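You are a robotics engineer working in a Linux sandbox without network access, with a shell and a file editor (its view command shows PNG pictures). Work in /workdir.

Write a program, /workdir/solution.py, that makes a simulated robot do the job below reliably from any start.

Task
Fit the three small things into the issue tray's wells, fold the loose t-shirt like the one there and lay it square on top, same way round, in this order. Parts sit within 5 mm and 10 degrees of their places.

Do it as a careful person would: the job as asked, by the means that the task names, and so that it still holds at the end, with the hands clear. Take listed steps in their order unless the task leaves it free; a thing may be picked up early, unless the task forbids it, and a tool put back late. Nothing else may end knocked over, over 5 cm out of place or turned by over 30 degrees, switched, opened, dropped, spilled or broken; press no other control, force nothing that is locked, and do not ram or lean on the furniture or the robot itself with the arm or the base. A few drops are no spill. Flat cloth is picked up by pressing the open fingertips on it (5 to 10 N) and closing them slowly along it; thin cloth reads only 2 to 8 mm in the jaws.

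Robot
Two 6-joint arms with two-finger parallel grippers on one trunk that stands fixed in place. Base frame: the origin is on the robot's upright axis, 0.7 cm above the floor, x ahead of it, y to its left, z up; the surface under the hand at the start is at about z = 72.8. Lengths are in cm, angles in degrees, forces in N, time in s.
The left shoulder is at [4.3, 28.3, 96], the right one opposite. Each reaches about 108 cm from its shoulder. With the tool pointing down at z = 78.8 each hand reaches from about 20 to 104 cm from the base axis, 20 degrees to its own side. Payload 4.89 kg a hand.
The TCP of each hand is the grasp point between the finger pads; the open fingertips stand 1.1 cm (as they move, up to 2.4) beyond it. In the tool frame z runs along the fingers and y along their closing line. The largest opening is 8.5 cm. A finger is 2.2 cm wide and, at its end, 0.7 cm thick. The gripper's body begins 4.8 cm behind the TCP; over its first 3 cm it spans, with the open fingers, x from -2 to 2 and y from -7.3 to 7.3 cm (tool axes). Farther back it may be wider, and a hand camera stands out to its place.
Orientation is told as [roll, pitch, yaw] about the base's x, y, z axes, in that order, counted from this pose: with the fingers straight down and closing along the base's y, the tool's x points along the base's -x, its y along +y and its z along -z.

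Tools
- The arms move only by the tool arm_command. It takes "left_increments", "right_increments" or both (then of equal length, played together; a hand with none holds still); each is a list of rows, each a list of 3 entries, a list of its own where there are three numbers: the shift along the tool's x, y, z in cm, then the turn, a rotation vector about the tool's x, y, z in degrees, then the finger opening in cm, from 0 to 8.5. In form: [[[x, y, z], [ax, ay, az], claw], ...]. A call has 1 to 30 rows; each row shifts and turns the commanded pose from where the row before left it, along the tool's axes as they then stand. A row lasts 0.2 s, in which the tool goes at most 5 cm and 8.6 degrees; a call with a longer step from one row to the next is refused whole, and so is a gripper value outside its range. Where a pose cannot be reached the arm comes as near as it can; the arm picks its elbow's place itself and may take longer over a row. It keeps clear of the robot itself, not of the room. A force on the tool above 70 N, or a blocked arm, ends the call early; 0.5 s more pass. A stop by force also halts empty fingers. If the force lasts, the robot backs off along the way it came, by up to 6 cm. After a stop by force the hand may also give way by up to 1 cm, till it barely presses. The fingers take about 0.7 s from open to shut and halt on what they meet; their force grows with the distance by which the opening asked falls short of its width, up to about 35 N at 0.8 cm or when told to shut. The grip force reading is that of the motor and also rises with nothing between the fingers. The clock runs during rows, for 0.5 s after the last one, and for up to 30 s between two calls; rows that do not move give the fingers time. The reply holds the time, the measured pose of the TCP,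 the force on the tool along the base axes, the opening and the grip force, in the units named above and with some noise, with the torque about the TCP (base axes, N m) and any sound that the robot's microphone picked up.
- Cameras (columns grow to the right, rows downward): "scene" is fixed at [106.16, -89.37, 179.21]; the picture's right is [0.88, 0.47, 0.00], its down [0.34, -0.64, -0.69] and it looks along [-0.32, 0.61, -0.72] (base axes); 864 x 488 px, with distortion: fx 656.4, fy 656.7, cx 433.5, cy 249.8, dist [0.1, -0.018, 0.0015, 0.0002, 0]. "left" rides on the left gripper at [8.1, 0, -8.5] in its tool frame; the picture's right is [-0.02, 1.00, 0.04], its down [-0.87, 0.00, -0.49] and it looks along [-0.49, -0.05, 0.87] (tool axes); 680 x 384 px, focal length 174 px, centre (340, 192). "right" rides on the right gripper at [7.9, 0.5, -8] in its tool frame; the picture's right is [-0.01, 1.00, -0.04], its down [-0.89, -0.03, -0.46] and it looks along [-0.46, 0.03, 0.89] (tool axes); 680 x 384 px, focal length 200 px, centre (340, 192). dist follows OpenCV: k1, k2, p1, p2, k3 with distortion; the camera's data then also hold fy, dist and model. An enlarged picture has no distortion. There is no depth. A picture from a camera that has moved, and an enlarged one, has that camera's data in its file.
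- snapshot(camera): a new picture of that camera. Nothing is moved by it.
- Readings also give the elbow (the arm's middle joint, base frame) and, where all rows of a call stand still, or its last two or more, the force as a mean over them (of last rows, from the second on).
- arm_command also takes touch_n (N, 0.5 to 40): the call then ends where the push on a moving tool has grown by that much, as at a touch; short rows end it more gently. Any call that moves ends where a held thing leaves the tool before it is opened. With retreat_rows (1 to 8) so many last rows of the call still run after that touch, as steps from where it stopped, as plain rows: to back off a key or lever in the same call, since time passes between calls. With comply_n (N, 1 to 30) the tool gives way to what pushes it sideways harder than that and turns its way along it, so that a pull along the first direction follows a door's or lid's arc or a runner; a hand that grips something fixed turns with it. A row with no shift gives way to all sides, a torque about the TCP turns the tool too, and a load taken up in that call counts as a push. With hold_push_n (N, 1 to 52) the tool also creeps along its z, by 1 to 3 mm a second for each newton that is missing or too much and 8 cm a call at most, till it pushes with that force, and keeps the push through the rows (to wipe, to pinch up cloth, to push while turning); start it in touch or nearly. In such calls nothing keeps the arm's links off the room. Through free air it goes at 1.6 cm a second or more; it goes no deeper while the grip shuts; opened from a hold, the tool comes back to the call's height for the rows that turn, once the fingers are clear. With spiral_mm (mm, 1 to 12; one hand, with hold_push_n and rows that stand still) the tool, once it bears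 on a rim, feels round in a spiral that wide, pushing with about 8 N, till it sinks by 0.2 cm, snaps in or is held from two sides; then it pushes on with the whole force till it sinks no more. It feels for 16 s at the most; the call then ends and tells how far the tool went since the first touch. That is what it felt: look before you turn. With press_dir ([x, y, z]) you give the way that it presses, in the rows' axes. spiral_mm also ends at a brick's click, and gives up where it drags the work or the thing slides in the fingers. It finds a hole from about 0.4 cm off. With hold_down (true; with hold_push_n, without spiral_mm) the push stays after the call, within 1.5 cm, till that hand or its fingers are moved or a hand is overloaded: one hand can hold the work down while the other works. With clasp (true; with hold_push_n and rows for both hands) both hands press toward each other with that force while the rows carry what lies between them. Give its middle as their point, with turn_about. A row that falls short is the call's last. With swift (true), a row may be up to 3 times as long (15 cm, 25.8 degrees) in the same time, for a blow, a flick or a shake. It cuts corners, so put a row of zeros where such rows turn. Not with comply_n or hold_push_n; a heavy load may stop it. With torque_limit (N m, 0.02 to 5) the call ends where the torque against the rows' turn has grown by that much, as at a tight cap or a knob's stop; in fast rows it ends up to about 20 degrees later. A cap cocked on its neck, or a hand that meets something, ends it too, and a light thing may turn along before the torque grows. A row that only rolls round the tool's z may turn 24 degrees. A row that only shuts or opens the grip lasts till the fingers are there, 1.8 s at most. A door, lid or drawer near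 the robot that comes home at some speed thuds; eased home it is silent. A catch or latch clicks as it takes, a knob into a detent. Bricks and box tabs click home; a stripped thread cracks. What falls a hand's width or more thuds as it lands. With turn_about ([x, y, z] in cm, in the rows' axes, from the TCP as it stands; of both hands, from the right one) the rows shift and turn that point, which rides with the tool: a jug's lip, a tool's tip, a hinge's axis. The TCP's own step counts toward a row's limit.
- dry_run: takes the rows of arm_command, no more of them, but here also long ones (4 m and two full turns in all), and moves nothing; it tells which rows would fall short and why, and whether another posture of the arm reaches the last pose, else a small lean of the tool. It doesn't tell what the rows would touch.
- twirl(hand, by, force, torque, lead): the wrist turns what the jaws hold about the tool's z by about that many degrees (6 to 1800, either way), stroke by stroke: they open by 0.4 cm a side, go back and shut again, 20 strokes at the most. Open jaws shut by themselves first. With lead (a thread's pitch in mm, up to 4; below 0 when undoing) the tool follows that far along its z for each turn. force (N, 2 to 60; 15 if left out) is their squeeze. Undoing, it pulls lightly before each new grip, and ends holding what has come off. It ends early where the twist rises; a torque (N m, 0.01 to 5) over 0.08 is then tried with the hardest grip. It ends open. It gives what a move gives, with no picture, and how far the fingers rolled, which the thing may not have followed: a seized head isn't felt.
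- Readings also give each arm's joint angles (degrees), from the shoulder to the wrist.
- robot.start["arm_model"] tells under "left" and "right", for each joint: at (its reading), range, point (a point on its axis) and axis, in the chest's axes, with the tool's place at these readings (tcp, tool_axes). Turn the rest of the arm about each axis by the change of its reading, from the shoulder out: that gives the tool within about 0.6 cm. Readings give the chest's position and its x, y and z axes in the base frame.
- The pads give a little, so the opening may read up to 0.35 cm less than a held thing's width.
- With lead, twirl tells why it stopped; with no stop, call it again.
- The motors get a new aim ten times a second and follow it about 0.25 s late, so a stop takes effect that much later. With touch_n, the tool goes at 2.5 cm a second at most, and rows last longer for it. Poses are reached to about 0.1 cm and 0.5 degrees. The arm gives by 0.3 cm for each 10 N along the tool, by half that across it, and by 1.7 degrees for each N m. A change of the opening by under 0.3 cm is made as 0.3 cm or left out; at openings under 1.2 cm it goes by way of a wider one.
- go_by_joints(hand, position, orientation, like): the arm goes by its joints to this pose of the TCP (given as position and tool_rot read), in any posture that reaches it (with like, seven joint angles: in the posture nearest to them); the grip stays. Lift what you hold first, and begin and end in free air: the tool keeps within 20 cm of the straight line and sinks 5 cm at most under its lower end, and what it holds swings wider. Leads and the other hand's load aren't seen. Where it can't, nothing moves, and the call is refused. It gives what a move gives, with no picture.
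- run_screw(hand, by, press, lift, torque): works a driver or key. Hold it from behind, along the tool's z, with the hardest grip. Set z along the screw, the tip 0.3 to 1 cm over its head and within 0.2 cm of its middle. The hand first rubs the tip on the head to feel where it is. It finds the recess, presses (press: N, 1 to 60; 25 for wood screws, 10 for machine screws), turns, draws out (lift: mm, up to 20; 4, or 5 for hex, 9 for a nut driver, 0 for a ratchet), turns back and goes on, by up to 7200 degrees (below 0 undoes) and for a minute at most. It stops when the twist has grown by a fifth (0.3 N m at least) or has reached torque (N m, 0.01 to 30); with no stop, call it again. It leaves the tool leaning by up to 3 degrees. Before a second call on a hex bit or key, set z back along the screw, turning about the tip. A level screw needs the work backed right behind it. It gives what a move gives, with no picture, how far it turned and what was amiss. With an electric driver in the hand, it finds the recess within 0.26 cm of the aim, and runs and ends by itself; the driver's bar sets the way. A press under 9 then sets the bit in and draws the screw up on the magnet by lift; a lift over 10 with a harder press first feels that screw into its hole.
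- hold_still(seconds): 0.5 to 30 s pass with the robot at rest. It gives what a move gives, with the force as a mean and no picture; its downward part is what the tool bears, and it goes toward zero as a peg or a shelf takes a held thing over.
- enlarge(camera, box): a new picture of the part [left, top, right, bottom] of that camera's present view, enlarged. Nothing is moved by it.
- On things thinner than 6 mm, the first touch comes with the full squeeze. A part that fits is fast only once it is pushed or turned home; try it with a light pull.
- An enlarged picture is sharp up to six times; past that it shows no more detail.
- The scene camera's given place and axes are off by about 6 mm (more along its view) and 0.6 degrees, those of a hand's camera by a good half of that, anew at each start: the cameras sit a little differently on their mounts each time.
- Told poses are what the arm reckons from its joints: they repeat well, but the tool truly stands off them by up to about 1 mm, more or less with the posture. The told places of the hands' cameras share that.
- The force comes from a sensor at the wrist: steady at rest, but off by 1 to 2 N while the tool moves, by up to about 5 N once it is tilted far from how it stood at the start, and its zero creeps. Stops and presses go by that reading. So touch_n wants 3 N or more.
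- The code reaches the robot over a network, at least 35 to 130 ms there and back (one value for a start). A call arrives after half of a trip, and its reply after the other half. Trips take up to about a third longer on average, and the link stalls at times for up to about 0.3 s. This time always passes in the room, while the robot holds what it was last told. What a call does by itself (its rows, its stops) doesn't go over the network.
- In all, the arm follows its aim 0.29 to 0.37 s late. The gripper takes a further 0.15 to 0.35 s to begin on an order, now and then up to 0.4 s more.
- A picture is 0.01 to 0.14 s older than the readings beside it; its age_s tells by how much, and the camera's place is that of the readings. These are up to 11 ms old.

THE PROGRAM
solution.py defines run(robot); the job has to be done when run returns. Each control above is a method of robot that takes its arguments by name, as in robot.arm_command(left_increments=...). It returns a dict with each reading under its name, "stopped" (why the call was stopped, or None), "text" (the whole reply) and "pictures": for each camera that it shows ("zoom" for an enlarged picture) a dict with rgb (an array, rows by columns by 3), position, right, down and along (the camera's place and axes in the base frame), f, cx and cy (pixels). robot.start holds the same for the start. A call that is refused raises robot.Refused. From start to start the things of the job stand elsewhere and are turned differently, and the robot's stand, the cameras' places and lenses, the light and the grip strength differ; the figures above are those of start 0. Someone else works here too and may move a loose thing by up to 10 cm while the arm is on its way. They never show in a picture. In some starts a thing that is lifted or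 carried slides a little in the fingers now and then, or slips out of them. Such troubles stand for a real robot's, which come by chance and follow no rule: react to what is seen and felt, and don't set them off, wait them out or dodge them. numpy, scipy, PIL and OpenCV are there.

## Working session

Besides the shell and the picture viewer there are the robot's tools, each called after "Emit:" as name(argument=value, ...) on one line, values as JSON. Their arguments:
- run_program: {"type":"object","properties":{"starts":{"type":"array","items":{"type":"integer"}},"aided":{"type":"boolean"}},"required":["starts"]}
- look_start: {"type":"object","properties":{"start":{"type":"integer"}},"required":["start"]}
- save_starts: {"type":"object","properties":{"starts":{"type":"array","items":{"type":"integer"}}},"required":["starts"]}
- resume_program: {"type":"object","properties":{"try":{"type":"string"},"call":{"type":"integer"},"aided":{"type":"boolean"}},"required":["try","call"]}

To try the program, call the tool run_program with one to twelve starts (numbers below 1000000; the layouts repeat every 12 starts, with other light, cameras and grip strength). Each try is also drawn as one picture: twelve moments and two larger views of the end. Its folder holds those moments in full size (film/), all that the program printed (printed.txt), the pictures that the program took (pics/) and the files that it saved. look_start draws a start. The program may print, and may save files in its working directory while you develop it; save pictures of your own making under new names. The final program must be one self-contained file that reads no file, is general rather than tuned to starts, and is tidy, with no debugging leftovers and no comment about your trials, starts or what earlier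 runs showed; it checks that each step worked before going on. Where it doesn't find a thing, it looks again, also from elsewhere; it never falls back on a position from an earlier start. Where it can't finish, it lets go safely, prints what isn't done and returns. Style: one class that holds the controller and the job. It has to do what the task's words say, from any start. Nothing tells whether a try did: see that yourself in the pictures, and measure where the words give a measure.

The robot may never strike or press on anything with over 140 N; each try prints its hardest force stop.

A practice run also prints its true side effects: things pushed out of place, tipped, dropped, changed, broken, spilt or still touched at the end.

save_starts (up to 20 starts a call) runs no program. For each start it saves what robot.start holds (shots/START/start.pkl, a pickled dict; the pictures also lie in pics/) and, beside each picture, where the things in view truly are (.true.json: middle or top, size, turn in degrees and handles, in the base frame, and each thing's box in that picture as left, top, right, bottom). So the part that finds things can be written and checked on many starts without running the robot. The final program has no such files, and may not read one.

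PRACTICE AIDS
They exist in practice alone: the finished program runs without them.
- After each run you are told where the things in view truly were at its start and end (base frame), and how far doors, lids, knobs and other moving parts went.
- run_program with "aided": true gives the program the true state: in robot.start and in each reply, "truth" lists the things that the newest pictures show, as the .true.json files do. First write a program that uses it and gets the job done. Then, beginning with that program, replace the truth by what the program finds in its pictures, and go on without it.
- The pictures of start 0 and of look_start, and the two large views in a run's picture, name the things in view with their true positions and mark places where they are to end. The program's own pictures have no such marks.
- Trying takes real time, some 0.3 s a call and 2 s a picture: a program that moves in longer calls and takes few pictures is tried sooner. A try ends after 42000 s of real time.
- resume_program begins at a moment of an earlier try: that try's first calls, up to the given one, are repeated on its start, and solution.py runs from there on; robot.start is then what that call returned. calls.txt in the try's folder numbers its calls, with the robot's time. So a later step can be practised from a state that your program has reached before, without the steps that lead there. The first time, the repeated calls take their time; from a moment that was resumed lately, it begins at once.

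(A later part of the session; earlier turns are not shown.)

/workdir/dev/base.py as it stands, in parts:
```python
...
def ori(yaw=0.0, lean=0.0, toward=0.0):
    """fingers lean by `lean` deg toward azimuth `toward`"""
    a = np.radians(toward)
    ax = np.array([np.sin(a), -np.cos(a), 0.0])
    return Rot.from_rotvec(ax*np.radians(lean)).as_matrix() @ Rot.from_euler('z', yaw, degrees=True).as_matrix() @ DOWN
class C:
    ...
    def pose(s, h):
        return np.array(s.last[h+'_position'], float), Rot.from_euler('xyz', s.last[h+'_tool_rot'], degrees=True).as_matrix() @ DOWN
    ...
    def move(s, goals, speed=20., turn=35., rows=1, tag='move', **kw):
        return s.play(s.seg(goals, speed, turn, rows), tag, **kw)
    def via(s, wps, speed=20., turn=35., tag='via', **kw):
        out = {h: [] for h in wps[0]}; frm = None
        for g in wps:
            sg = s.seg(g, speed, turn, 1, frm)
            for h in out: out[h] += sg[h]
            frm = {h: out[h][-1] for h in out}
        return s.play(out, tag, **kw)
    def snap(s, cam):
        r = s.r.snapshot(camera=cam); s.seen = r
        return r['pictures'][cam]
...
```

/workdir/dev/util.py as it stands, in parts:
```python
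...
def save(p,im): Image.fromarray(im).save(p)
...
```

View /workdir/runs/003_start9/film.png

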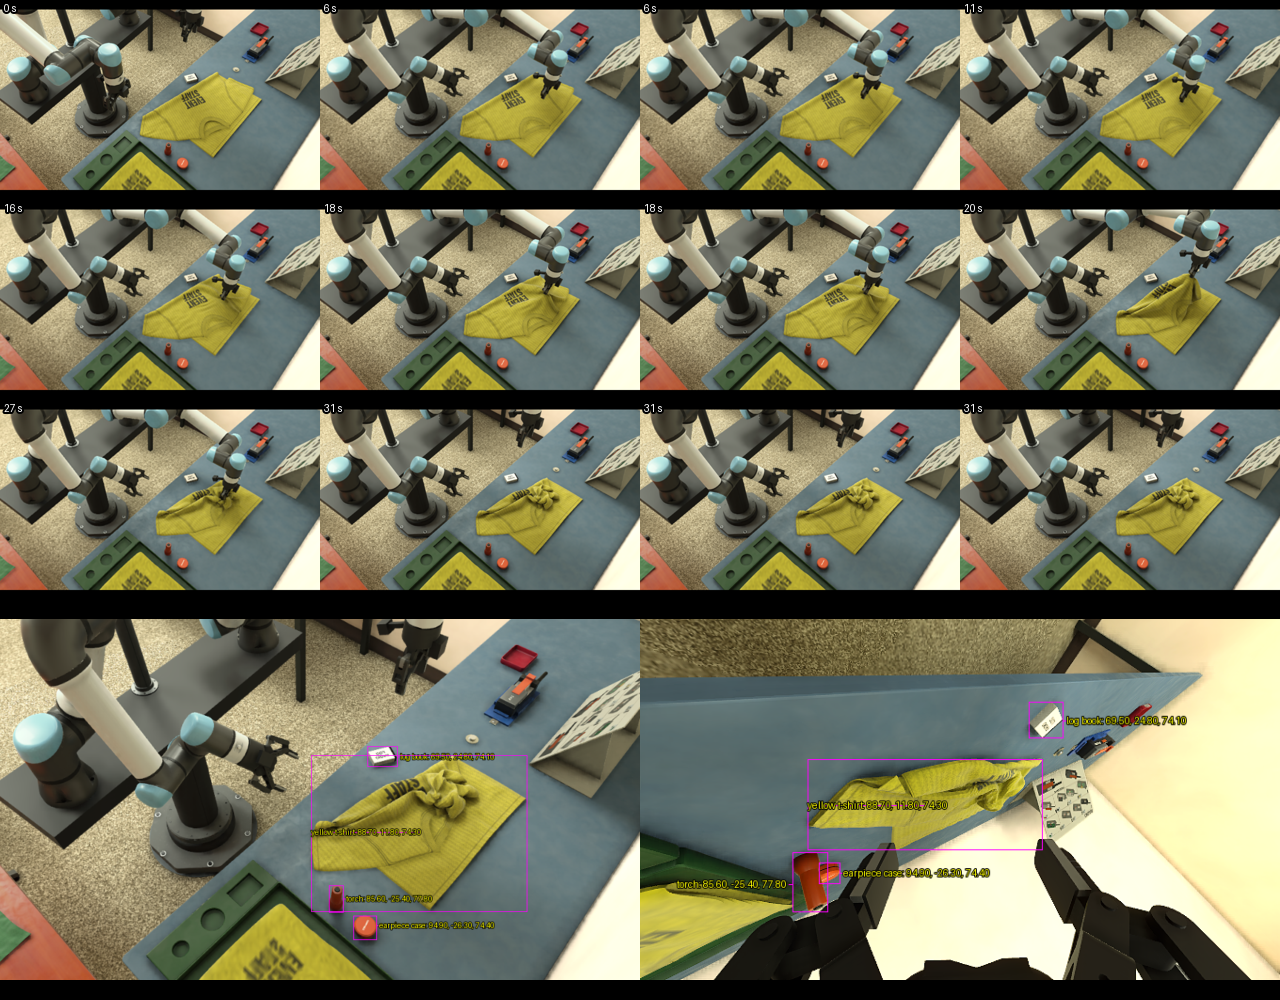

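```bash
cd /workdir && which gcc g++ cc clang tcc rustc go node as ld make java perl; python3 -c "
import pkgutil; print([m.name for m in pkgutil.iter_modules() if 'site-packages' in str(m.module_finder)])"; lscpu | head -40; python3 -c "
from PIL import Image
d='runs/003_start9/pics/'
fs=['003_zoom','005_zoom','013_left','017_left','020_right','026_zoom']
W=Image.new('RGB',(680*2,384*3))
for i,f in enumerate(fs): W.paste(Image.open(d+f+'.png'),((i%2)*680,(i//2)*384))
W.save('pics/o.png')"
```

```text
['OpenGL', 'PIL', 'absl', 'etils', 'fsspec', 'glfw', 'importlib_resources', 'mujoco', 'numpy', 'scipy', 'typing_extensions', 'zipp']which: no gcc in (/usr/local/sbin:/usr/local/bin:/usr/sbin:/usr/bin:/sbin:/bin)
which: no g++ in (/usr/local/sbin:/usr/local/bin:/usr/sbin:/usr/bin:/sbin:/bin)
which: no cc in (/usr/local/sbin:/usr/local/bin:/usr/sbin:/usr/bin:/sbin:/bin)
which: no clang in (/usr/local/sbin:/usr/local/bin:/usr/sbin:/usr/bin:/sbin:/bin)
which: no tcc in (/usr/local/sbin:/usr/local/bin:/usr/sbin:/usr/bin:/sbin:/bin)
which: no rustc in (/usr/local/sbin:/usr/local/bin:/usr/sbin:/usr/bin:/sbin:/bin)
which: no go in (/usr/local/sbin:/usr/local/bin:/usr/sbin:/usr/bin:/sbin:/bin)
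which: no node in (/usr/local/sbin:/usr/local/bin:/usr/sbin:/usr/bin:/sbin:/bin)
which: no as in (/usr/local/sbin:/usr/local/bin:/usr/sbin:/usr/bin:/sbin:/bin)
which: no ld in (/usr/local/sbin:/usr/local/bin:/usr/sbin:/usr/bin:/sbin:/bin)
which: no make in (/usr/local/sbin:/usr/local/bin:/usr/sbin:/usr/bin:/sbin:/bin)
which: no java in (/usr/local/sbin:/usr/local/bin:/usr/sbin:/usr/bin:/sbin:/bin)
which: no perl in (/usr/local/sbin:/usr/local/bin:/usr/sbin:/usr/bin:/sbin:/bin)
bash: lscpu: command not found
```

View /workdir/pics/o.png

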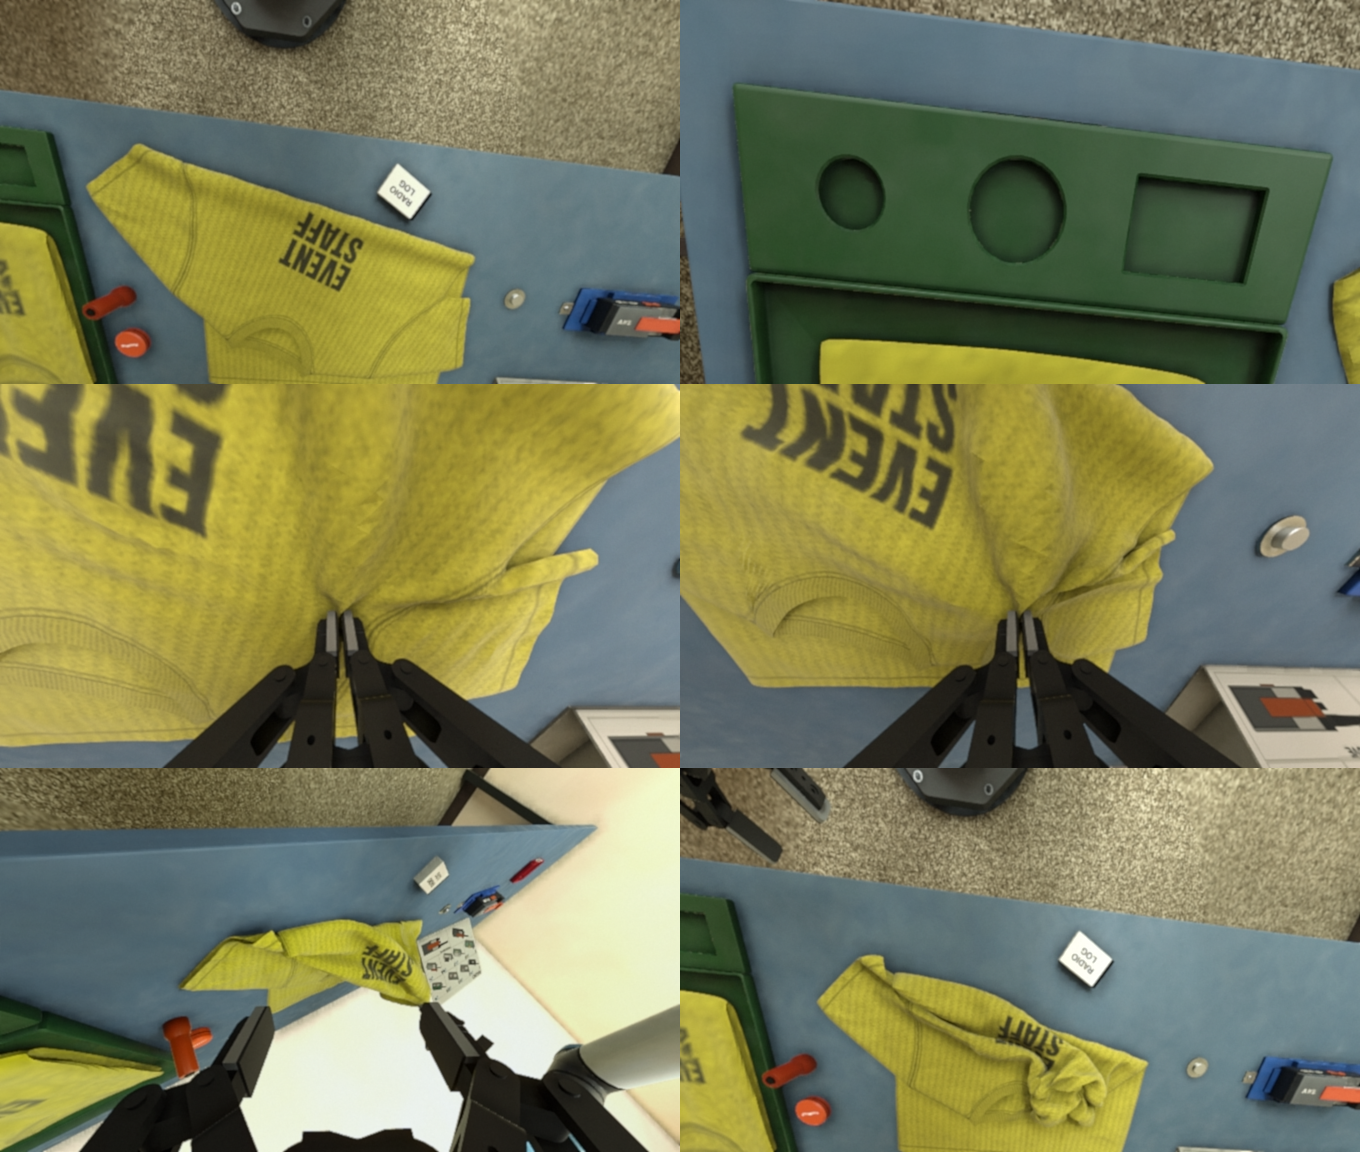

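View /workdir/pics/o.png

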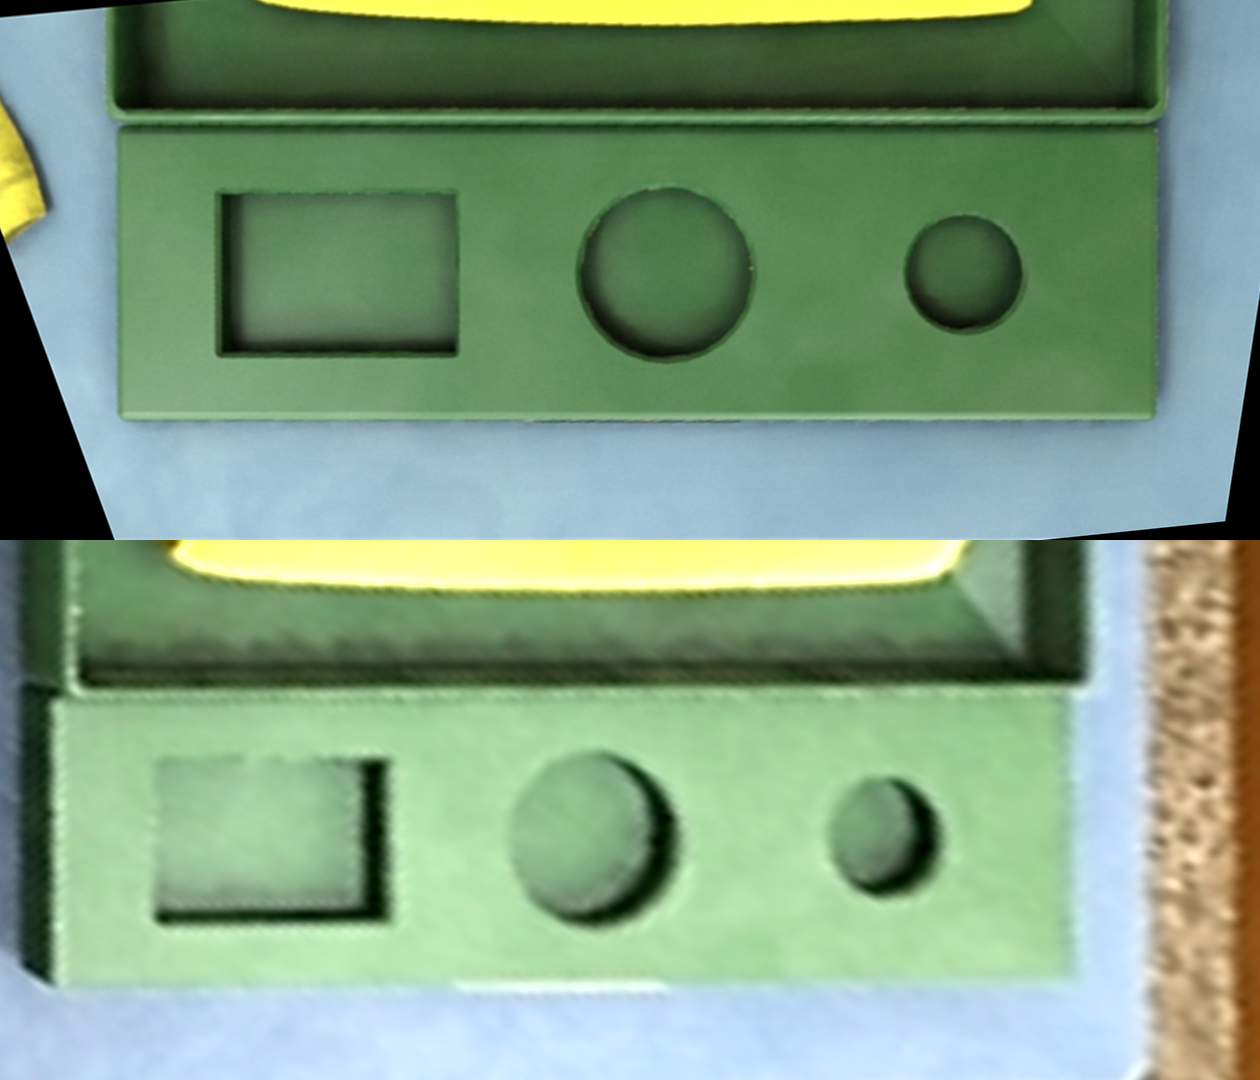

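```bash
cd /workdir && cat >> dev/base.py <<'EOF'
def unit(deg): return np.array([np.cos(np.radians(deg)), np.sin(np.radians(deg)), 0.0])
UP = np.array([0,0,1.0])
def tip_len(w): return 2.4-5.7*(0.9945-np.sqrt(1-((w/2-0.6)/5.7)**2))
def slack(h, p, R):
    s = 1 if h=='left' else -1
    z = R[:,2]; W = np.asarray(p)-24.2*z
    d = W[:2]-[6,42*s]; D = np.linalg.norm(d)
    a = np.degrees(np.arctan2(d[1],d[0])+s*np.arcsin(13.4/D))
    e, n = unit(a), unit(a+90)
    a5 = np.cross(z,n); a5/=np.linalg.norm(a5)
    return 81.7-np.hypot(np.sqrt(D*D-13.4**2)-10*a5@e, W[2]-96-10*a5[2])
def azim(h,p):
    d=np.asarray(p)[:2]-[6,42 if h=='left' else -42]; return np.degrees(np.arctan2(d[1],d[0]))
def things(c):
    T={}
    for cam in ('scene','left','right'):
        c.snap(cam)
        for t in c.seen['truth']: T[t['name']]=t
    return T
def small(c):
    c.move({'left': ([72,22,118], ori(0), 8.5), 'right': ([72,-40,112], ori(0), 8.5)})
    T = things(c); tray=T['issue tray']; z0=tray['foot_top_z'][0]; psi=tray['yaw']+90
    o=np.array([*tray['centre'][:2],z0]); u,v=unit(psi),unit(psi+90)
    for name,vv,w,h in (('earpiece case',0,5.4,0.7),('log book',10,5.0,0.6),('torch',-10,2.8,5.0))[::-1]:
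        well=o-21.5*u+vv*v
        t=T[name]
        for k in range(3):
            p=np.array([*t['centre'][:2],z0+h]); yaw=0; lean=0; tw=azim('right',p); dy=0
            if name=='log book':
                yaw=t['yaw']+180; tw=yaw; dy=psi+90-yaw
            else: yaw=tw
            while slack('right',p+[0,0,12]-ori(yaw,lean,tw)[:,2]*2,ori(yaw,lean,tw))<1 and lean<45: lean+=1
            R=ori(yaw,lean,tw); g=p-R[:,2]*tip_len(w)+UP*1.1*np.sin(np.radians(lean))
            c.move({'right':(g+[0,0,12],R,min(8.5,w+2.5))},tag='hover '+name)
            c.snap('right')
            t2=[q for q in c.seen['truth'] if q['name']==name]
            if not t2 or np.linalg.norm(np.subtract(t2[0]['centre'],t['centre']))<0.2: break
            print('MOVED',t,t2); t=t2[0]
        c.move({'right':(g,)})
        c.move({'right':(None,None,w-1.0)},tag='grip')
        c.move({'right':(g+[0,0,12],)}); c.snap('right')
        Q=Rot.from_euler('z',dy,degrees=True).as_matrix()
        g2=well+Q@(g-[p[0],p[1],z0])
        c.via([{'right':(g2+[0,0,12],Q@R)},{'right':(g2+[0,0,2.2],)}]); c.snap('right')
        print([q for q in c.seen['truth'] if q['name']==name], well)
        c.move({'right':(g2+[0,0,0],)},speed=1.5,touch_n=4,tag='seat')
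        print('seat height',c.pose('right')[0][2]-g2[2])
        c.move({'right':(None,None,w+1.2)},tag='open')
        c.move({'right':(g2+[0,0,13],)}); c.snap('right')
        print([q for q in c.seen['truth'] if q['name']==name], well)
    return o,psi
EOF
cat > dev/e2.py <<'EOF'
def run(robot):
    print('wall', time.time())
    c = C(robot)
    small(c)
    c.move({'left': ([72,22,118], ori(0), 8.5), 'right': ([72,-30,112], ori(0), 8.5)})
    print(things(c))
    print('wall', time.time())
EOF
cat dev/base.py dev/e2.py > solution.py
```

```text
(no output)
```

Emit:
run_program(starts=[16,9,1,6,10,11], aided=true)

```text
start 16: the program ran to its end; ended at 55 s after 44 calls; force stops 0; side effects: none; picture: runs/004_start16/film.png
truly, at the start (base frame, cm): log book middle [65.4, 29.3, 73.5], turned -78.0 degrees; earpiece case middle [95.2, -19.6, 73.8], turned -79.0 degrees; torch middle [86.1, -20.9, 77.3], turned -125.0 degrees; yellow t-shirt middle [85.5, 14.5, 73.1], its own corners (two of the hem, then the upper outer ends) [[107.2, 41.9, 72.8], [106.1, -7.8, 72.8], [72.2, -21.9, 72.9], [100.9, 43.9, 72.9]], the middle of its top edge [98.6, 5.5, 73.2], 61% lying open; issue tray middle [88.7, -43.6, 73.7], turned -91.0 degrees; folded yellow t-shirt middle [93.3, -43.7, 74.0]
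truly, at the end (base frame, cm): log book middle [67.3, -33.3, 74.1], turned -91.0 degrees; earpiece case middle [67.2, -43.4, 75.0], turned -89.0 degrees; torch middle [64.8, -60.6, 75.6], turned 0.0 degrees; yellow t-shirt middle [85.5, 14.5, 73.1], its own corners (two of the hem, then the upper outer ends) [[107.2, 41.9, 72.8], [106.1, -7.8, 72.8], [72.2, -21.9, 72.9], [100.9, 43.9, 72.9]], the middle of its top edge [98.6, 5.5, 73.2], 61% lying open; issue tray middle [88.7, -43.6, 73.7], turned -91.0 degrees
e 
     r [95.07, -19.59, 75.53] [-0.1, -4.1, 14.1] F[0.0, 0.3, 0.6] w5.41 g26.5 cmd[ 95.06 -19.63  75.4 ]
[  46.2 t=44.4] move stop=None 
     r [94.98, -19.67, 87.45] [-0.1, -4.1, 14.1] F[-0.6, -0.7, -1.1] w5.38 g25.7 cmd[ 95.06 -19.63  87.4 ]
[  50.1 t=47.9] via stop=None 
     r [67.07, -43.27, 77.59] [0.1, -4.2, 14.1] F[0.0, 0.0, -0.3] w5.28 g30.9 cmd[ 67.07 -43.26  77.6 ]
[{'name': 'earpiece case', 'centre': [67.2, -43.2, 75.9], 'size': [5.4, 5.4, 2.4], 'yaw': -87.0, 'tilt': 0, 'foot_top_z': [74.7, 77.1]}] [ 67.20327455 -43.22477326  72.6       ]
[  52.5 t=49.5] seat stop=stopped in row 4 (right hand): the force on the tool changed by as much as was asked; the commanded pose now lies on the row's line, as far along as the tool got 
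     r [67.06, -43.24, 77.1] [0.2, -4.1, 14.1] F[0.0, -0.6, 1.7] w5.28 g31.6 cmd[ 67.07 -43.26  75.4 ]
seat height 1.6978073273190972
[  53.8 t=50.9] open stop=None 
     r [67.06, -43.23, 77.1] [0.2, -4.1, 14.1] F[-0.2, -0.5, 0.6] w6.69 g0.1 cmd[ 67.06 -43.24  77.1 ]
[  54.8 t=52.2] move stop=None 
     r [67.02, -43.23, 88.4] [0.1, -4.2, 14.1] F[-0.6, -0.5, -0.4] w6.69 g0.1 cmd[ 67.07 -43.26  88.4 ]
[{'name': 'earpiece case', 'centre': [67.2, -43.4, 75.0], 'size': [5.4, 5.4, 2.4], 'yaw': -89.0, 'tilt': 15, 'foot_top_z': [73.2, 76.9]}] [ 67.20327455 -43.22477326  72.6       ]
[  56.9 t=54.6] move stop=None 
     l [71.94, 22.05, 117.98] [0.0, 0.0, 0.0] F[0.1, 0.2, -0.5] w8.51 g0.1 cmd[ 72.  22. 118.] 
     r [71.92, -29.81, 112.01] [-0.2, -0.1, 0.0] F[-0.2, -0.6, 0.1] w8.29 g0.1 cmd[ 72. -30. 112.]
{'log book': {'name': 'log book', 'centre': [67.3, -33.3, 74.1], 'size': [7.5, 5.0, 1.8], 'yaw': -91.0, 'tilt': 0, 'foot_top_z': [73.2, 75.0]}, 'earpiece case': {'name': 'earpiece case', 'centre': [67.2, -43.4, 75.0], 'size': [5.4, 5.4, 2.4], 'yaw': -89.0, 'tilt': 15, 'foot_top_z': [73.2, 76.9]}, 'torch': {'name': 'torch', 'centre': [64.8, -60.6, 75.6], 'size': [3.6, 3.6, 9.3], 'yaw': 0.0, 'tilt': 99, 'foot_top_z': [72.7, 78.4]}, 'yellow t-shirt': {'name': 'yellow t-shirt', 'centre': [85.5, 14.5, 73.1], 'corners': [[69.7, -22.6, 73.0], [106.1, -7.8, 72.8], [107.2, 41.9, 72.8], [76.0, 42.4, 74.0]], 'top_z': 74.7, 'own_corners': [[107.2, 41.9, 72.8], [106.1, -7.8, 72.8], [72.2, -21.9, 72.9], [100.9, 43.9, 72.9]], 'lies_open': 0.61, 'neck': [98.6, 5.5, 73.2]}, 'issue tray': {'name': 'issue tray', 'centre': [88.7, -43.6, 73.7], 'size': [35.0, 53.0, 2.2], 'yaw': -91.0, 'tilt': 0, 'foot_top_z': [72.6, 74.8]}}
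wall 1799046674.7686481

start 9: the program ran to its end; ended at 57 s after 44 calls; force stops 0; side effects: none; picture: runs/004_start9/film.png
truly, at the start (base frame, cm): log book middle [69.5, 24.8, 74.1], turned -126.0 degrees; earpiece case middle [94.9, -26.3, 74.4], turned -85.0 degrees; torch middle [85.6, -25.4, 77.8], turned -62.0 degrees; yellow t-shirt middle [87.0, 9.9, 73.6], its own corners (two of the hem, then the upper outer ends) [[111.1, 35.2, 73.3], [105.4, -14.3, 73.3], [70.4, -25.2, 73.4], [105.0, 37.7, 73.4]], the middle of its top edge [99.2, -0.3, 73.8], 61% lying open; issue tray middle [84.8, -48.4, 74.3], turned -97.0 degrees; folded yellow t-shirt middle [89.4, -48.9, 74.5]
truly, at the end (base frame, cm): log book middle [69.5, 24.8, 74.1], turned -126.0 degrees; earpiece case middle [94.9, -26.3, 74.4], turned -85.0 degrees; torch middle [62.7, -62.5, 76.2], turned 19.0 degrees; yellow t-shirt middle [87.0, 9.9, 73.6], its own corners (two of the hem, then the upper outer ends) [[111.1, 35.2, 73.3], [105.4, -14.3, 73.3], [70.4, -25.2, 73.4], [105.0, 37.7, 73.4]], the middle of its top edge [99.2, -0.3, 73.8], 61% lying open; issue tray middle [84.8, -48.4, 74.3], turned -97.0 degrees
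.9 t=41.7] move stop=None 
     r [90.27, -36.39, 76.68] [-0.2, -0.4, 5.7] F[-0.9, 0.1, 1.5] w7.96 g0.7 cmd[ 94.87 -26.31  75.95]
[  60.0 t=43.3] grip stop=None 
     r [90.3, -36.39, 76.71] [-0.3, -0.4, 5.7] F[-0.2, -1.8, 2.4] w4.48 g0.7 cmd[ 94.87 -26.31  75.95]
[  64.0 t=44.7] move stop=None 
     r [90.35, -36.27, 88.63] [-0.2, -0.4, 5.7] F[-0.1, 0.0, -0.1] w4.44 g0.0 cmd[ 94.87 -26.31  87.95]
[  66.7 t=48.2] via stop=None 
     r [57.5, -53.33, 79.23] [-0.1, -0.4, 5.7] F[-0.6, -0.3, 0.3] w4.44 g0.0 cmd[ 63.43 -45.79  78.15]
[{'name': 'earpiece case', 'centre': [94.9, -26.3, 74.4], 'size': [5.4, 5.4, 2.4], 'yaw': -85.0, 'tilt': 0, 'foot_top_z': [73.2, 75.6]}] [ 63.46025774 -45.77980912  73.2       ]
[  68.7 t=50.7] seat stop=None 
     r [57.52, -53.33, 77.0] [-0.2, -0.4, 5.7] F[-0.2, 0.1, 0.6] w4.44 g0.0 cmd[ 63.43 -45.79  75.95]
seat height 1.0507050738697359
[  69.8 t=52.0] open stop=None 
     r [57.51, -53.33, 77.0] [-0.2, -0.4, 5.7] F[-0.1, -0.1, 0.5] w6.64 g0.2 cmd[ 63.43 -45.79  75.95]
[  70.8 t=53.6] move stop=None 
     r [57.61, -53.31, 90.02] [-0.2, -0.4, 5.7] F[-0.2, -0.5, -0.4] w6.64 g0.0 cmd[ 63.43 -45.79  88.95]
[{'name': 'earpiece case', 'centre': [94.9, -26.3, 74.4], 'size': [5.4, 5.4, 2.4], 'yaw': -85.0, 'tilt': 0, 'foot_top_z': [73.2, 75.6]}] [ 63.46025774 -45.77980912  73.2       ]
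[  72.9 t=56.1] move stop=None 
     l [71.94, 21.99, 118.03] [0.0, 0.0, 0.0] F[-0.1, -0.1, -0.7] w8.52 g0.2 cmd[ 72.  22. 118.] 
     r [67.61, -38.06, 112.93] [-0.3, 0.3, -4.4] F[-0.5, 0.2, -0.4] w8.48 g0.0 cmd[ 72. -30. 112.]
{'log book': {'name': 'log book', 'centre': [69.5, 24.8, 74.1], 'size': [7.5, 5.0, 1.8], 'yaw': -126.0, 'tilt': 0, 'foot_top_z': [73.2, 75.0]}, 'earpiece case': {'name': 'earpiece case', 'centre': [94.9, -26.3, 74.4], 'size': [5.4, 5.4, 2.4], 'yaw': -85.0, 'tilt': 0, 'foot_top_z': [73.2, 75.6]}, 'torch': {'name': 'torch', 'centre': [62.7, -62.5, 76.2], 'size': [3.6, 3.6, 9.3], 'yaw': 19.0, 'tilt': 97, 'foot_top_z': [73.4, 78.9]}, 'yellow t-shirt': {'name': 'yellow t-shirt', 'centre': [87.0, 9.9, 73.6], 'corners': [[67.8, -25.7, 73.5], [105.4, -14.3, 73.3], [111.1, 35.2, 73.3], [80.1, 38.4, 74.5]], 'top_z': 75.2, 'own_corners': [[111.1, 35.2, 73.3], [105.4, -14.3, 73.3], [70.4, -25.2, 73.4], [105.0, 37.7, 73.4]], 'lies_open': 0.61, 'neck': [99.2, -0.3, 73.8]}, 'issue tray': {'name': 'issue tray', 'centre': [84.8, -48.4, 74.3], 'size': [35.0, 53.0, 2.2], 'yaw': -97.0, 'tilt': 0, 'foot_top_z': [73.2, 75.4]}}
wall 1799046690.8751194

start 1: the program ran to its end; ended at 55 s after 44 calls; force stops 0; side effects: none; picture: runs/004_start1/film.png
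truly, at the start (base frame, cm): log book middle [65.4, 26.2, 75.1], turned -97.0 degrees; earpiece case middle [93.4, -15.5, 75.4], turned -85.0 degrees; torch middle [80.3, -20.1, 78.8], turned -106.0 degrees; yellow t-shirt middle [84.3, 16.3, 74.7], its own corners (two of the hem, then the upper outer ends) [[106.5, 43.3, 74.4], [104.5, -6.4, 74.4], [70.4, -19.9, 74.5], [100.2, 45.5, 74.5]], the middle of its top edge [97.3, 7.1, 74.8], 61% lying open; issue tray middle [86.6, -41.9, 75.3], turned -92.0 degrees; folded yellow t-shirt middle [91.2, -42.1, 75.5]
truly, at the end (base frame, cm): log book middle [65.4, -31.2, 75.7], turned -92.0 degrees; earpiece case middle [64.9, -41.2, 76.6], turned -87.0 degrees; torch middle [64.5, -58.1, 77.2], turned 173.0 degrees; yellow t-shirt middle [84.3, 16.3, 74.7], its own corners (two of the hem, then the upper outer ends) [[106.5, 43.3, 74.4], [104.5, -6.4, 74.4], [70.4, -19.8, 74.6], [100.2, 45.5, 74.5]], the middle of its top edge [97.3, 7.1, 74.8], 61% lying open; issue tray middle [86.6, -41.9, 75.3], turned -92.0 degrees; folded yellow t-shirt middle [91.2, -42.1, 75.5]
0, -0.9] w5.25 g42.3 cmd[ 93.3  -15.53  88.99]
[  66.6 t=48.0] via stop=None 
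     r [64.86, -41.2, 79.19] [0.2, -3.1, 16.4] F[0.0, 0.2, -0.2] w5.25 g42.4 cmd[ 65.01 -41.18  79.19]
[{'name': 'earpiece case', 'centre': [65.0, -41.2, 77.2], 'size': [5.4, 5.4, 2.4], 'yaw': -86.0, 'tilt': 0, 'foot_top_z': [76.0, 78.4]}] [ 65.11309722 -41.14966082  74.2       ]
[  68.7 t=49.4] seat stop=stopped in row 3 (right hand): the force on the tool changed by as much as was asked; the commanded pose now lies on the row's line, as far along as the tool got 
     r [64.9, -41.14, 78.94] [0.2, -3.1, 16.4] F[0.3, 0.1, 0.4] w5.25 g42.2 cmd[ 65.01 -41.18  76.99]
seat height 1.9548065299055253
[  70.3 t=50.8] open stop=None 
     r [64.9, -41.14, 78.95] [0.2, -3.1, 16.4] F[0.0, 0.1, 0.2] w6.6 g0.0 cmd[ 64.9  -41.14  78.94]
[  71.2 t=52.1] move stop=None 
     r [64.94, -41.22, 90.02] [0.2, -3.1, 16.4] F[0.2, -0.2, -0.4] w6.6 g0.0 cmd[ 65.01 -41.18  89.99]
[{'name': 'earpiece case', 'centre': [64.9, -41.2, 76.6], 'size': [5.4, 5.4, 2.4], 'yaw': -87.0, 'tilt': 15, 'foot_top_z': [74.7, 78.5]}] [ 65.11309722 -41.14966082  74.2       ]
[  73.0 t=54.4] move stop=None 
     l [71.98, 22.05, 117.93] [0.0, 0.0, 0.0] F[-0.2, -0.1, -0.2] w8.52 g0.0 cmd[ 72.  22. 118.] 
     r [71.95, -29.96, 112.0] [-0.2, 0.1, 0.1] F[0.2, 0.3, 0.1] w8.52 g0.0 cmd[ 72. -30. 112.]
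{'log book': {'name': 'log book', 'centre': [65.4, -31.2, 75.7], 'size': [7.5, 5.0, 1.8], 'yaw': -92.0, 'tilt': 0, 'foot_top_z': [74.8, 76.6]}, 'earpiece case': {'name': 'earpiece case', 'centre': [64.9, -41.2, 76.6], 'size': [5.4, 5.4, 2.4], 'yaw': -87.0, 'tilt': 15, 'foot_top_z': [74.7, 78.5]}, 'torch': {'name': 'torch', 'centre': [64.5, -58.1, 77.2], 'size': [3.6, 3.6, 9.3], 'yaw': 173.0, 'tilt': 98, 'foot_top_z': [74.0, 80.3]}, 'yellow t-shirt': {'name': 'yellow t-shirt', 'centre': [84.3, 16.3, 74.7], 'corners': [[67.9, -20.5, 74.6], [104.5, -6.4, 74.4], [106.5, 43.3, 74.4], [75.5, 44.3, 75.7]], 'top_z': 76.4, 'own_corners': [[106.5, 43.3, 74.4], [104.5, -6.4, 74.4], [70.4, -19.8, 74.6], [100.2, 45.5, 74.5]], 'lies_open': 0.61, 'neck': [97.3, 7.1, 74.8]}, 'issue tray': {'name': 'issue tray', 'centre': [86.6, -41.9, 75.3], 'size': [35.0, 53.0, 2.2], 'yaw': -92.0, 'tilt': 0, 'foot_top_z': [74.2, 76.4]}, 'folded yellow t-shirt': {'name': 'folded yellow t-shirt', 'centre': [91.2, -42.1, 75.5], 'corners': [[72.4, -54.8, 75.6], [106.4, -54.4, 76.0], [105.1, -28.5, 76.4], [73.5, -29.9, 75.7]], 'top_z': 76.5}}
wall 1799046689.4446084

start 6: the program ran to its end; ended at 55 s after 44 calls; force stops 0; side effects: none; picture: runs/004_start6/film.png
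truly, at the start (base frame, cm): log book middle [66.4, 18.5, 73.7], turned -77.0 degrees; earpiece case middle [87.8, -23.5, 74.0], turned -66.0 degrees; torch middle [93.2, -14.6, 77.4], turned -78.0 degrees; yellow t-shirt middle [85.9, 11.2, 73.2], its own corners (two of the hem, then the upper outer ends) [[108.6, 37.7, 72.9], [105.7, -11.9, 72.9], [71.3, -24.8, 73.0], [102.4, 40.0, 73.0]], the middle of its top edge [98.7, 1.6, 73.4], 61% lying open; issue tray middle [87.0, -47.1, 73.9], turned -93.0 degrees; folded yellow t-shirt middle [91.6, -47.4, 74.1]
truly, at the end (base frame, cm): log book middle [66.0, -36.0, 74.3], turned -93.0 degrees; earpiece case middle [65.6, -46.1, 75.1], turned -62.0 degrees; torch middle [61.9, -61.7, 75.8], turned -16.0 degrees; yellow t-shirt middle [85.9, 11.2, 73.2], its own corners (two of the hem, then the upper outer ends) [[108.6, 37.7, 72.9], [105.7, -11.9, 72.9], [71.3, -24.8, 73.0], [102.4, 40.0, 73.0]], the middle of its top edge [98.7, 1.6, 73.4], 61% lying open; issue tray middle [87.0, -47.1, 73.9], turned -93.0 degrees
None 
     r [87.76, -23.65, 75.47] [-0.3, 0.2, 12.6] F[-0.1, 0.0, 0.5] w5.28 g27.8 cmd[ 87.8  -23.5   75.53]
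[  46.7 t=45.1] move stop=None 
     r [87.78, -23.53, 87.42] [-0.2, 0.2, 12.6] F[0.2, -0.1, -0.5] w5.28 g27.1 cmd[ 87.8  -23.5   87.53]
[  50.5 t=48.1] via stop=None 
     r [65.51, -46.08, 77.73] [-0.3, 0.2, 12.6] F[0.2, -0.1, 0.0] w5.28 g27.7 cmd[ 65.53 -45.97  77.73]
[{'name': 'earpiece case', 'centre': [65.6, -46.0, 76.2], 'size': [5.4, 5.4, 2.4], 'yaw': -66.0, 'tilt': 0, 'foot_top_z': [75.0, 77.4]}] [ 65.529465   -45.97477694  72.8       ]
[  52.6 t=49.8] seat stop=stopped in row 5 (right hand): the force on the tool changed by as much as was asked; the commanded pose now lies on the row's line, as far along as the tool got 
     r [65.52, -46.06, 77.06] [-0.2, 0.2, 12.6] F[0.4, -0.2, 1.1] w5.28 g27.5 cmd[ 65.53 -45.97  75.53]
seat height 1.529593480203289
[  53.8 t=51.1] open stop=None 
     r [65.51, -46.05, 77.06] [-0.2, 0.2, 12.6] F[0.2, -0.2, 0.5] w6.68 g0.0 cmd[ 65.52 -46.06  77.06]
[  55.2 t=52.5] move stop=None 
     r [65.53, -45.96, 88.56] [-0.3, 0.1, 12.6] F[0.2, 0.2, -0.3] w6.68 g0.0 cmd[ 65.53 -45.97  88.53]
[{'name': 'earpiece case', 'centre': [65.6, -46.1, 75.1], 'size': [5.4, 5.4, 2.4], 'yaw': -62.0, 'tilt': 14, 'foot_top_z': [73.0, 77.2]}] [ 65.529465   -45.97477694  72.8       ]
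[  57.2 t=54.9] move stop=None 
     l [71.96, 22.0, 117.97] [0.0, 0.0, 0.0] F[-0.6, 0.0, 0.6] w8.52 g0.1 cmd[ 72.  22. 118.] 
     r [71.92, -30.02, 111.95] [0.2, 0.0, 0.1] F[0.1, -0.2, 0.1] w8.52 g0.1 cmd[ 72. -30. 112.]
{'log book': {'name': 'log book', 'centre': [66.0, -36.0, 74.3], 'size': [7.5, 5.0, 1.8], 'yaw': -93.0, 'tilt': 0, 'foot_top_z': [73.4, 75.2]}, 'earpiece case': {'name': 'earpiece case', 'centre': [65.6, -46.1, 75.1], 'size': [5.4, 5.4, 2.4], 'yaw': -62.0, 'tilt': 14, 'foot_top_z': [73.0, 77.2]}, 'torch': {'name': 'torch', 'centre': [61.9, -61.7, 75.8], 'size': [3.6, 3.6, 9.3], 'yaw': -16.0, 'tilt': 96, 'foot_top_z': [72.8, 78.8]}, 'yellow t-shirt': {'name': 'yellow t-shirt', 'centre': [85.9, 11.2, 73.2], 'corners': [[68.7, -25.4, 73.1], [105.7, -11.9, 72.9], [108.6, 37.7, 72.9], [77.5, 39.3, 74.1]], 'top_z': 74.9, 'own_corners': [[108.6, 37.7, 72.9], [105.7, -11.9, 72.9], [71.3, -24.8, 73.0], [102.4, 40.0, 73.0]], 'lies_open': 0.61, 'neck': [98.7, 1.6, 73.4]}, 'issue tray': {'name': 'issue tray', 'centre': [87.0, -47.1, 73.9], 'size': [35.0, 53.0, 2.2], 'yaw': -93.0, 'tilt': 0, 'foot_top_z': [72.8, 75.0]}}
wall 1799046673.5601246

start 10: the program ran to its end; ended at 55 s after 44 calls; force stops 0; side effects: none; picture: runs/004_start10/film.png
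truly, at the start (base frame, cm): log book middle [67.1, 31.0, 73.8], turned -67.0 degrees; earpiece case middle [91.8, -23.4, 74.1], turned -97.0 degrees; torch middle [92.1, -15.6, 77.5], turned -111.0 degrees; yellow t-shirt middle [85.5, 12.1, 73.3], its own corners (two of the hem, then the upper outer ends) [[108.2, 38.7, 73.0], [105.2, -11.0, 73.0], [70.8, -23.7, 73.2], [102.0, 40.9, 73.2]], the middle of its top edge [98.3, 2.6, 73.5], 61% lying open; issue tray middle [86.4, -46.1, 74.0], turned -94.0 degrees; folded yellow t-shirt middle [91.0, -46.4, 74.2]
truly, at the end (base frame, cm): log book middle [65.6, -34.7, 74.4], turned -94.0 degrees; earpiece case middle [65.0, -44.8, 75.3], turned -94.0 degrees; torch middle [63.7, -64.9, 75.1], turned 122.0 degrees; yellow t-shirt middle [85.5, 12.1, 73.3], its own corners (two of the hem, then the upper outer ends) [[108.2, 38.7, 73.0], [105.2, -11.0, 73.0], [70.8, -23.7, 73.2], [102.0, 40.9, 73.2]], the middle of its top edge [98.3, 2.6, 73.5], 61% lying open; issue tray middle [86.4, -46.1, 74.0], turned -94.0 degrees
op=None 
     r [91.8, -23.43, 75.55] [0.3, 0.4, 12.5] F[0.0, 0.1, 0.4] w5.28 g35.9 cmd[ 91.8  -23.4   75.63]
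[  46.2 t=45.0] move stop=None 
     r [91.84, -23.4, 87.57] [0.3, 0.4, 12.5] F[0.1, 0.1, -0.7] w5.28 g35.7 cmd[ 91.8  -23.4   87.63]
[  49.9 t=48.2] via stop=None 
     r [65.0, -44.56, 77.78] [0.1, 0.0, 12.5] F[-0.2, -0.4, -0.1] w5.28 g35.5 cmd[ 64.95 -44.6   77.83]
[{'name': 'earpiece case', 'centre': [65.0, -44.5, 76.3], 'size': [5.4, 5.4, 2.4], 'yaw': -96.0, 'tilt': 0, 'foot_top_z': [75.1, 77.5]}] [ 64.95237292 -44.60023581  72.9       ]
[  52.2 t=49.8] seat stop=stopped in row 5 (right hand): the force on the tool changed by as much as was asked; the commanded pose now lies on the row's line, as far along as the tool got 
     r [65.02, -44.56, 77.13] [0.1, 0.0, 12.5] F[0.0, -0.4, 1.4] w5.28 g35.8 cmd[ 64.95 -44.6   75.63]
seat height 1.4995934802032735
[  53.4 t=51.1] open stop=None 
     r [65.02, -44.56, 77.13] [0.1, 0.1, 12.5] F[-0.2, -0.4, 0.6] w6.68 g0.0 cmd[ 65.02 -44.56  77.13]
[  54.3 t=52.4] move stop=None 
     r [64.99, -44.59, 88.61] [0.1, 0.0, 12.5] F[0.0, -0.3, -0.2] w6.68 g0.0 cmd[ 64.95 -44.6   88.63]
[{'name': 'earpiece case', 'centre': [65.0, -44.8, 75.3], 'size': [5.4, 5.4, 2.4], 'yaw': -94.0, 'tilt': 17, 'foot_top_z': [73.4, 77.3]}] [ 64.95237292 -44.60023581  72.9       ]
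[  56.3 t=54.8] move stop=None 
     l [72.0, 22.0, 118.02] [0.0, 0.0, 0.1] F[0.2, -0.1, -0.5] w8.52 g0.1 cmd[ 72.  22. 118.] 
     r [72.17, -30.11, 111.96] [0.2, 0.1, -0.2] F[0.1, -0.3, -0.1] w8.52 g0.0 cmd[ 72. -30. 112.]
{'log book': {'name': 'log book', 'centre': [65.6, -34.7, 74.4], 'size': [7.5, 5.0, 1.8], 'yaw': -94.0, 'tilt': 0, 'foot_top_z': [73.5, 75.3]}, 'earpiece case': {'name': 'earpiece case', 'centre': [65.0, -44.8, 75.3], 'size': [5.4, 5.4, 2.4], 'yaw': -94.0, 'tilt': 17, 'foot_top_z': [73.4, 77.3]}, 'torch': {'name': 'torch', 'centre': [63.7, -64.9, 75.1], 'size': [3.6, 3.6, 9.3], 'yaw': 122.0, 'tilt': 113, 'foot_top_z': [71.2, 78.9]}, 'yellow t-shirt': {'name': 'yellow t-shirt', 'centre': [85.5, 12.1, 73.3], 'corners': [[68.2, -24.4, 73.2], [105.2, -11.0, 73.0], [108.2, 38.7, 73.0], [77.1, 40.3, 74.2]], 'top_z': 75.0, 'own_corners': [[108.2, 38.7, 73.0], [105.2, -11.0, 73.0], [70.8, -23.7, 73.2], [102.0, 40.9, 73.2]], 'lies_open': 0.61, 'neck': [98.3, 2.6, 73.5]}, 'issue tray': {'name': 'issue tray', 'centre': [86.4, -46.1, 74.0], 'size': [35.0, 53.0, 2.2], 'yaw': -94.0, 'tilt': 0, 'foot_top_z': [72.9, 75.1]}}
wall 1799046674.5905688

start 11: the program ran to its end; ended at 54 s after 44 calls; force stops 0; side effects: none; picture: runs/004_start11/film.png
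truly, at the start (base frame, cm): log book middle [63.8, 29.1, 74.6], turned -67.0 degrees; earpiece case middle [91.1, -9.7, 74.9], turned -97.0 degrees; torch middle [83.7, -13.4, 78.4], turned -67.0 degrees; yellow t-shirt middle [83.7, 21.4, 74.2], its own corners (two of the hem, then the upper outer ends) [[103.5, 50.1, 73.9], [105.7, 0.4, 73.9], [72.8, -15.9, 74.0], [97.1, 51.7, 74.0]], the middle of its top edge [97.4, 13.2, 74.3], 61% lying open; issue tray middle [90.7, -36.5, 74.8], turned -88.0 degrees; folded yellow t-shirt middle [95.3, -36.3, 75.1]; new speaker middle [81.3, 61.9, 74.4], turned -52.0 degrees
truly, at the end (base frame, cm): log book middle [68.9, -27.5, 75.2], turned -86.0 degrees; earpiece case middle [69.2, -37.5, 76.1], turned -97.0 degrees; torch middle [67.4, -54.3, 76.7], turned -1.0 degrees; yellow t-shirt middle [83.7, 21.4, 74.2], its own corners (two of the hem, then the upper outer ends) [[103.5, 50.1, 73.9], [105.7, 0.4, 73.9], [72.8, -15.9, 74.0], [97.1, 51.7, 74.0]], the middle of its top edge [97.4, 13.2, 74.3], 61% lying open; issue tray middle [90.7, -36.5, 74.8], turned -88.0 degrees; folded yellow t-shirt middle [95.3, -36.3, 75.1]
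5, 0.0, -0.6] w5.4 g27.8 cmd[91.   -9.74 88.49]
[  55.9 t=46.9] via stop=None 
     r [69.04, -37.34, 78.72] [0.0, -3.0, 20.8] F[0.2, 0.2, -0.6] w5.4 g27.2 cmd[ 69.11 -37.29  78.69]
[{'name': 'earpiece case', 'centre': [69.2, -37.3, 77.2], 'size': [5.4, 5.4, 2.4], 'yaw': -97.0, 'tilt': 0, 'foot_top_z': [75.9, 78.4]}] [ 69.21309722 -37.25033918  73.7       ]
[  58.6 t=48.7] seat stop=stopped in row 5 (right hand): the force on the tool changed by as much as was asked; the commanded pose now lies on the row's line, as far along as the tool got 
     r [69.03, -37.32, 78.07] [0.0, -3.0, 20.8] F[0.2, -0.4, 0.7] w5.4 g27.4 cmd[ 69.11 -37.29  76.49]
seat height 1.5848065299055207
[  60.0 t=50.0] open stop=None 
     r [69.03, -37.32, 78.07] [0.0, -3.0, 20.8] F[0.1, -0.3, 0.1] w6.65 g0.1 cmd[ 69.03 -37.32  78.07]
[  61.0 t=51.4] move stop=None 
     r [69.15, -37.33, 89.49] [0.0, -3.0, 20.8] F[0.2, 0.7, -0.3] w6.65 g0.0 cmd[ 69.11 -37.29  89.49]
[{'name': 'earpiece case', 'centre': [69.2, -37.5, 76.1], 'size': [5.4, 5.4, 2.4], 'yaw': -97.0, 'tilt': 17, 'foot_top_z': [74.1, 78.2]}] [ 69.21309722 -37.25033918  73.7       ]
[  62.9 t=53.5] move stop=None 
     l [71.95, 22.03, 118.0] [0.0, 0.0, 0.0] F[0.3, 0.2, -0.2] w8.52 g0.1 cmd[ 72.  22. 118.] 
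     r [72.08, -30.0, 111.97] [-0.2, -0.1, 0.0] F[0.0, 0.1, -0.8] w8.52 g0.1 cmd[ 72. -30. 112.]
{'log book': {'name': 'log book', 'centre': [68.9, -27.5, 75.2], 'size': [7.5, 5.0, 1.8], 'yaw': -86.0, 'tilt': 0, 'foot_top_z': [74.3, 76.1]}, 'earpiece case': {'name': 'earpiece case', 'centre': [69.2, -37.5, 76.1], 'size': [5.4, 5.4, 2.4], 'yaw': -97.0, 'tilt': 17, 'foot_top_z': [74.1, 78.2]}, 'torch': {'name': 'torch', 'centre': [67.4, -54.3, 76.7], 'size': [3.6, 3.6, 9.3], 'yaw': -1.0, 'tilt': 97, 'foot_top_z': [73.6, 79.8]}, 'yellow t-shirt': {'name': 'yellow t-shirt', 'centre': [83.7, 21.4, 74.2], 'corners': [[70.3, -16.8, 74.1], [105.7, 0.4, 73.9], [103.5, 50.1, 73.9], [72.4, 48.5, 75.0]], 'top_z': 75.8, 'own_corners': [[103.5, 50.1, 73.9], [105.7, 0.4, 73.9], [72.8, -15.9, 74.0], [97.1, 51.7, 74.0]], 'lies_open': 0.61, 'neck': [97.4, 13.2, 74.3]}, 'issue tray': {'name': 'issue tray', 'centre': [90.7, -36.5, 74.8], 'size': [35.0, 53.0, 2.2], 'yaw': -88.0, 'tilt': 0, 'foot_top_z': [73.7, 75.9]}, 'folded yellow t-shirt': {'name': 'folded yellow t-shirt', 'centre': [95.3, -36.3, 75.1], 'corners': [[77.6, -50.5, 75.2], [111.5, -47.3, 75.5], [108.1, -21.6, 75.9], [76.7, -25.6, 75.2]], 'top_z': 76.0}}
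wall 1799046680.939856
```

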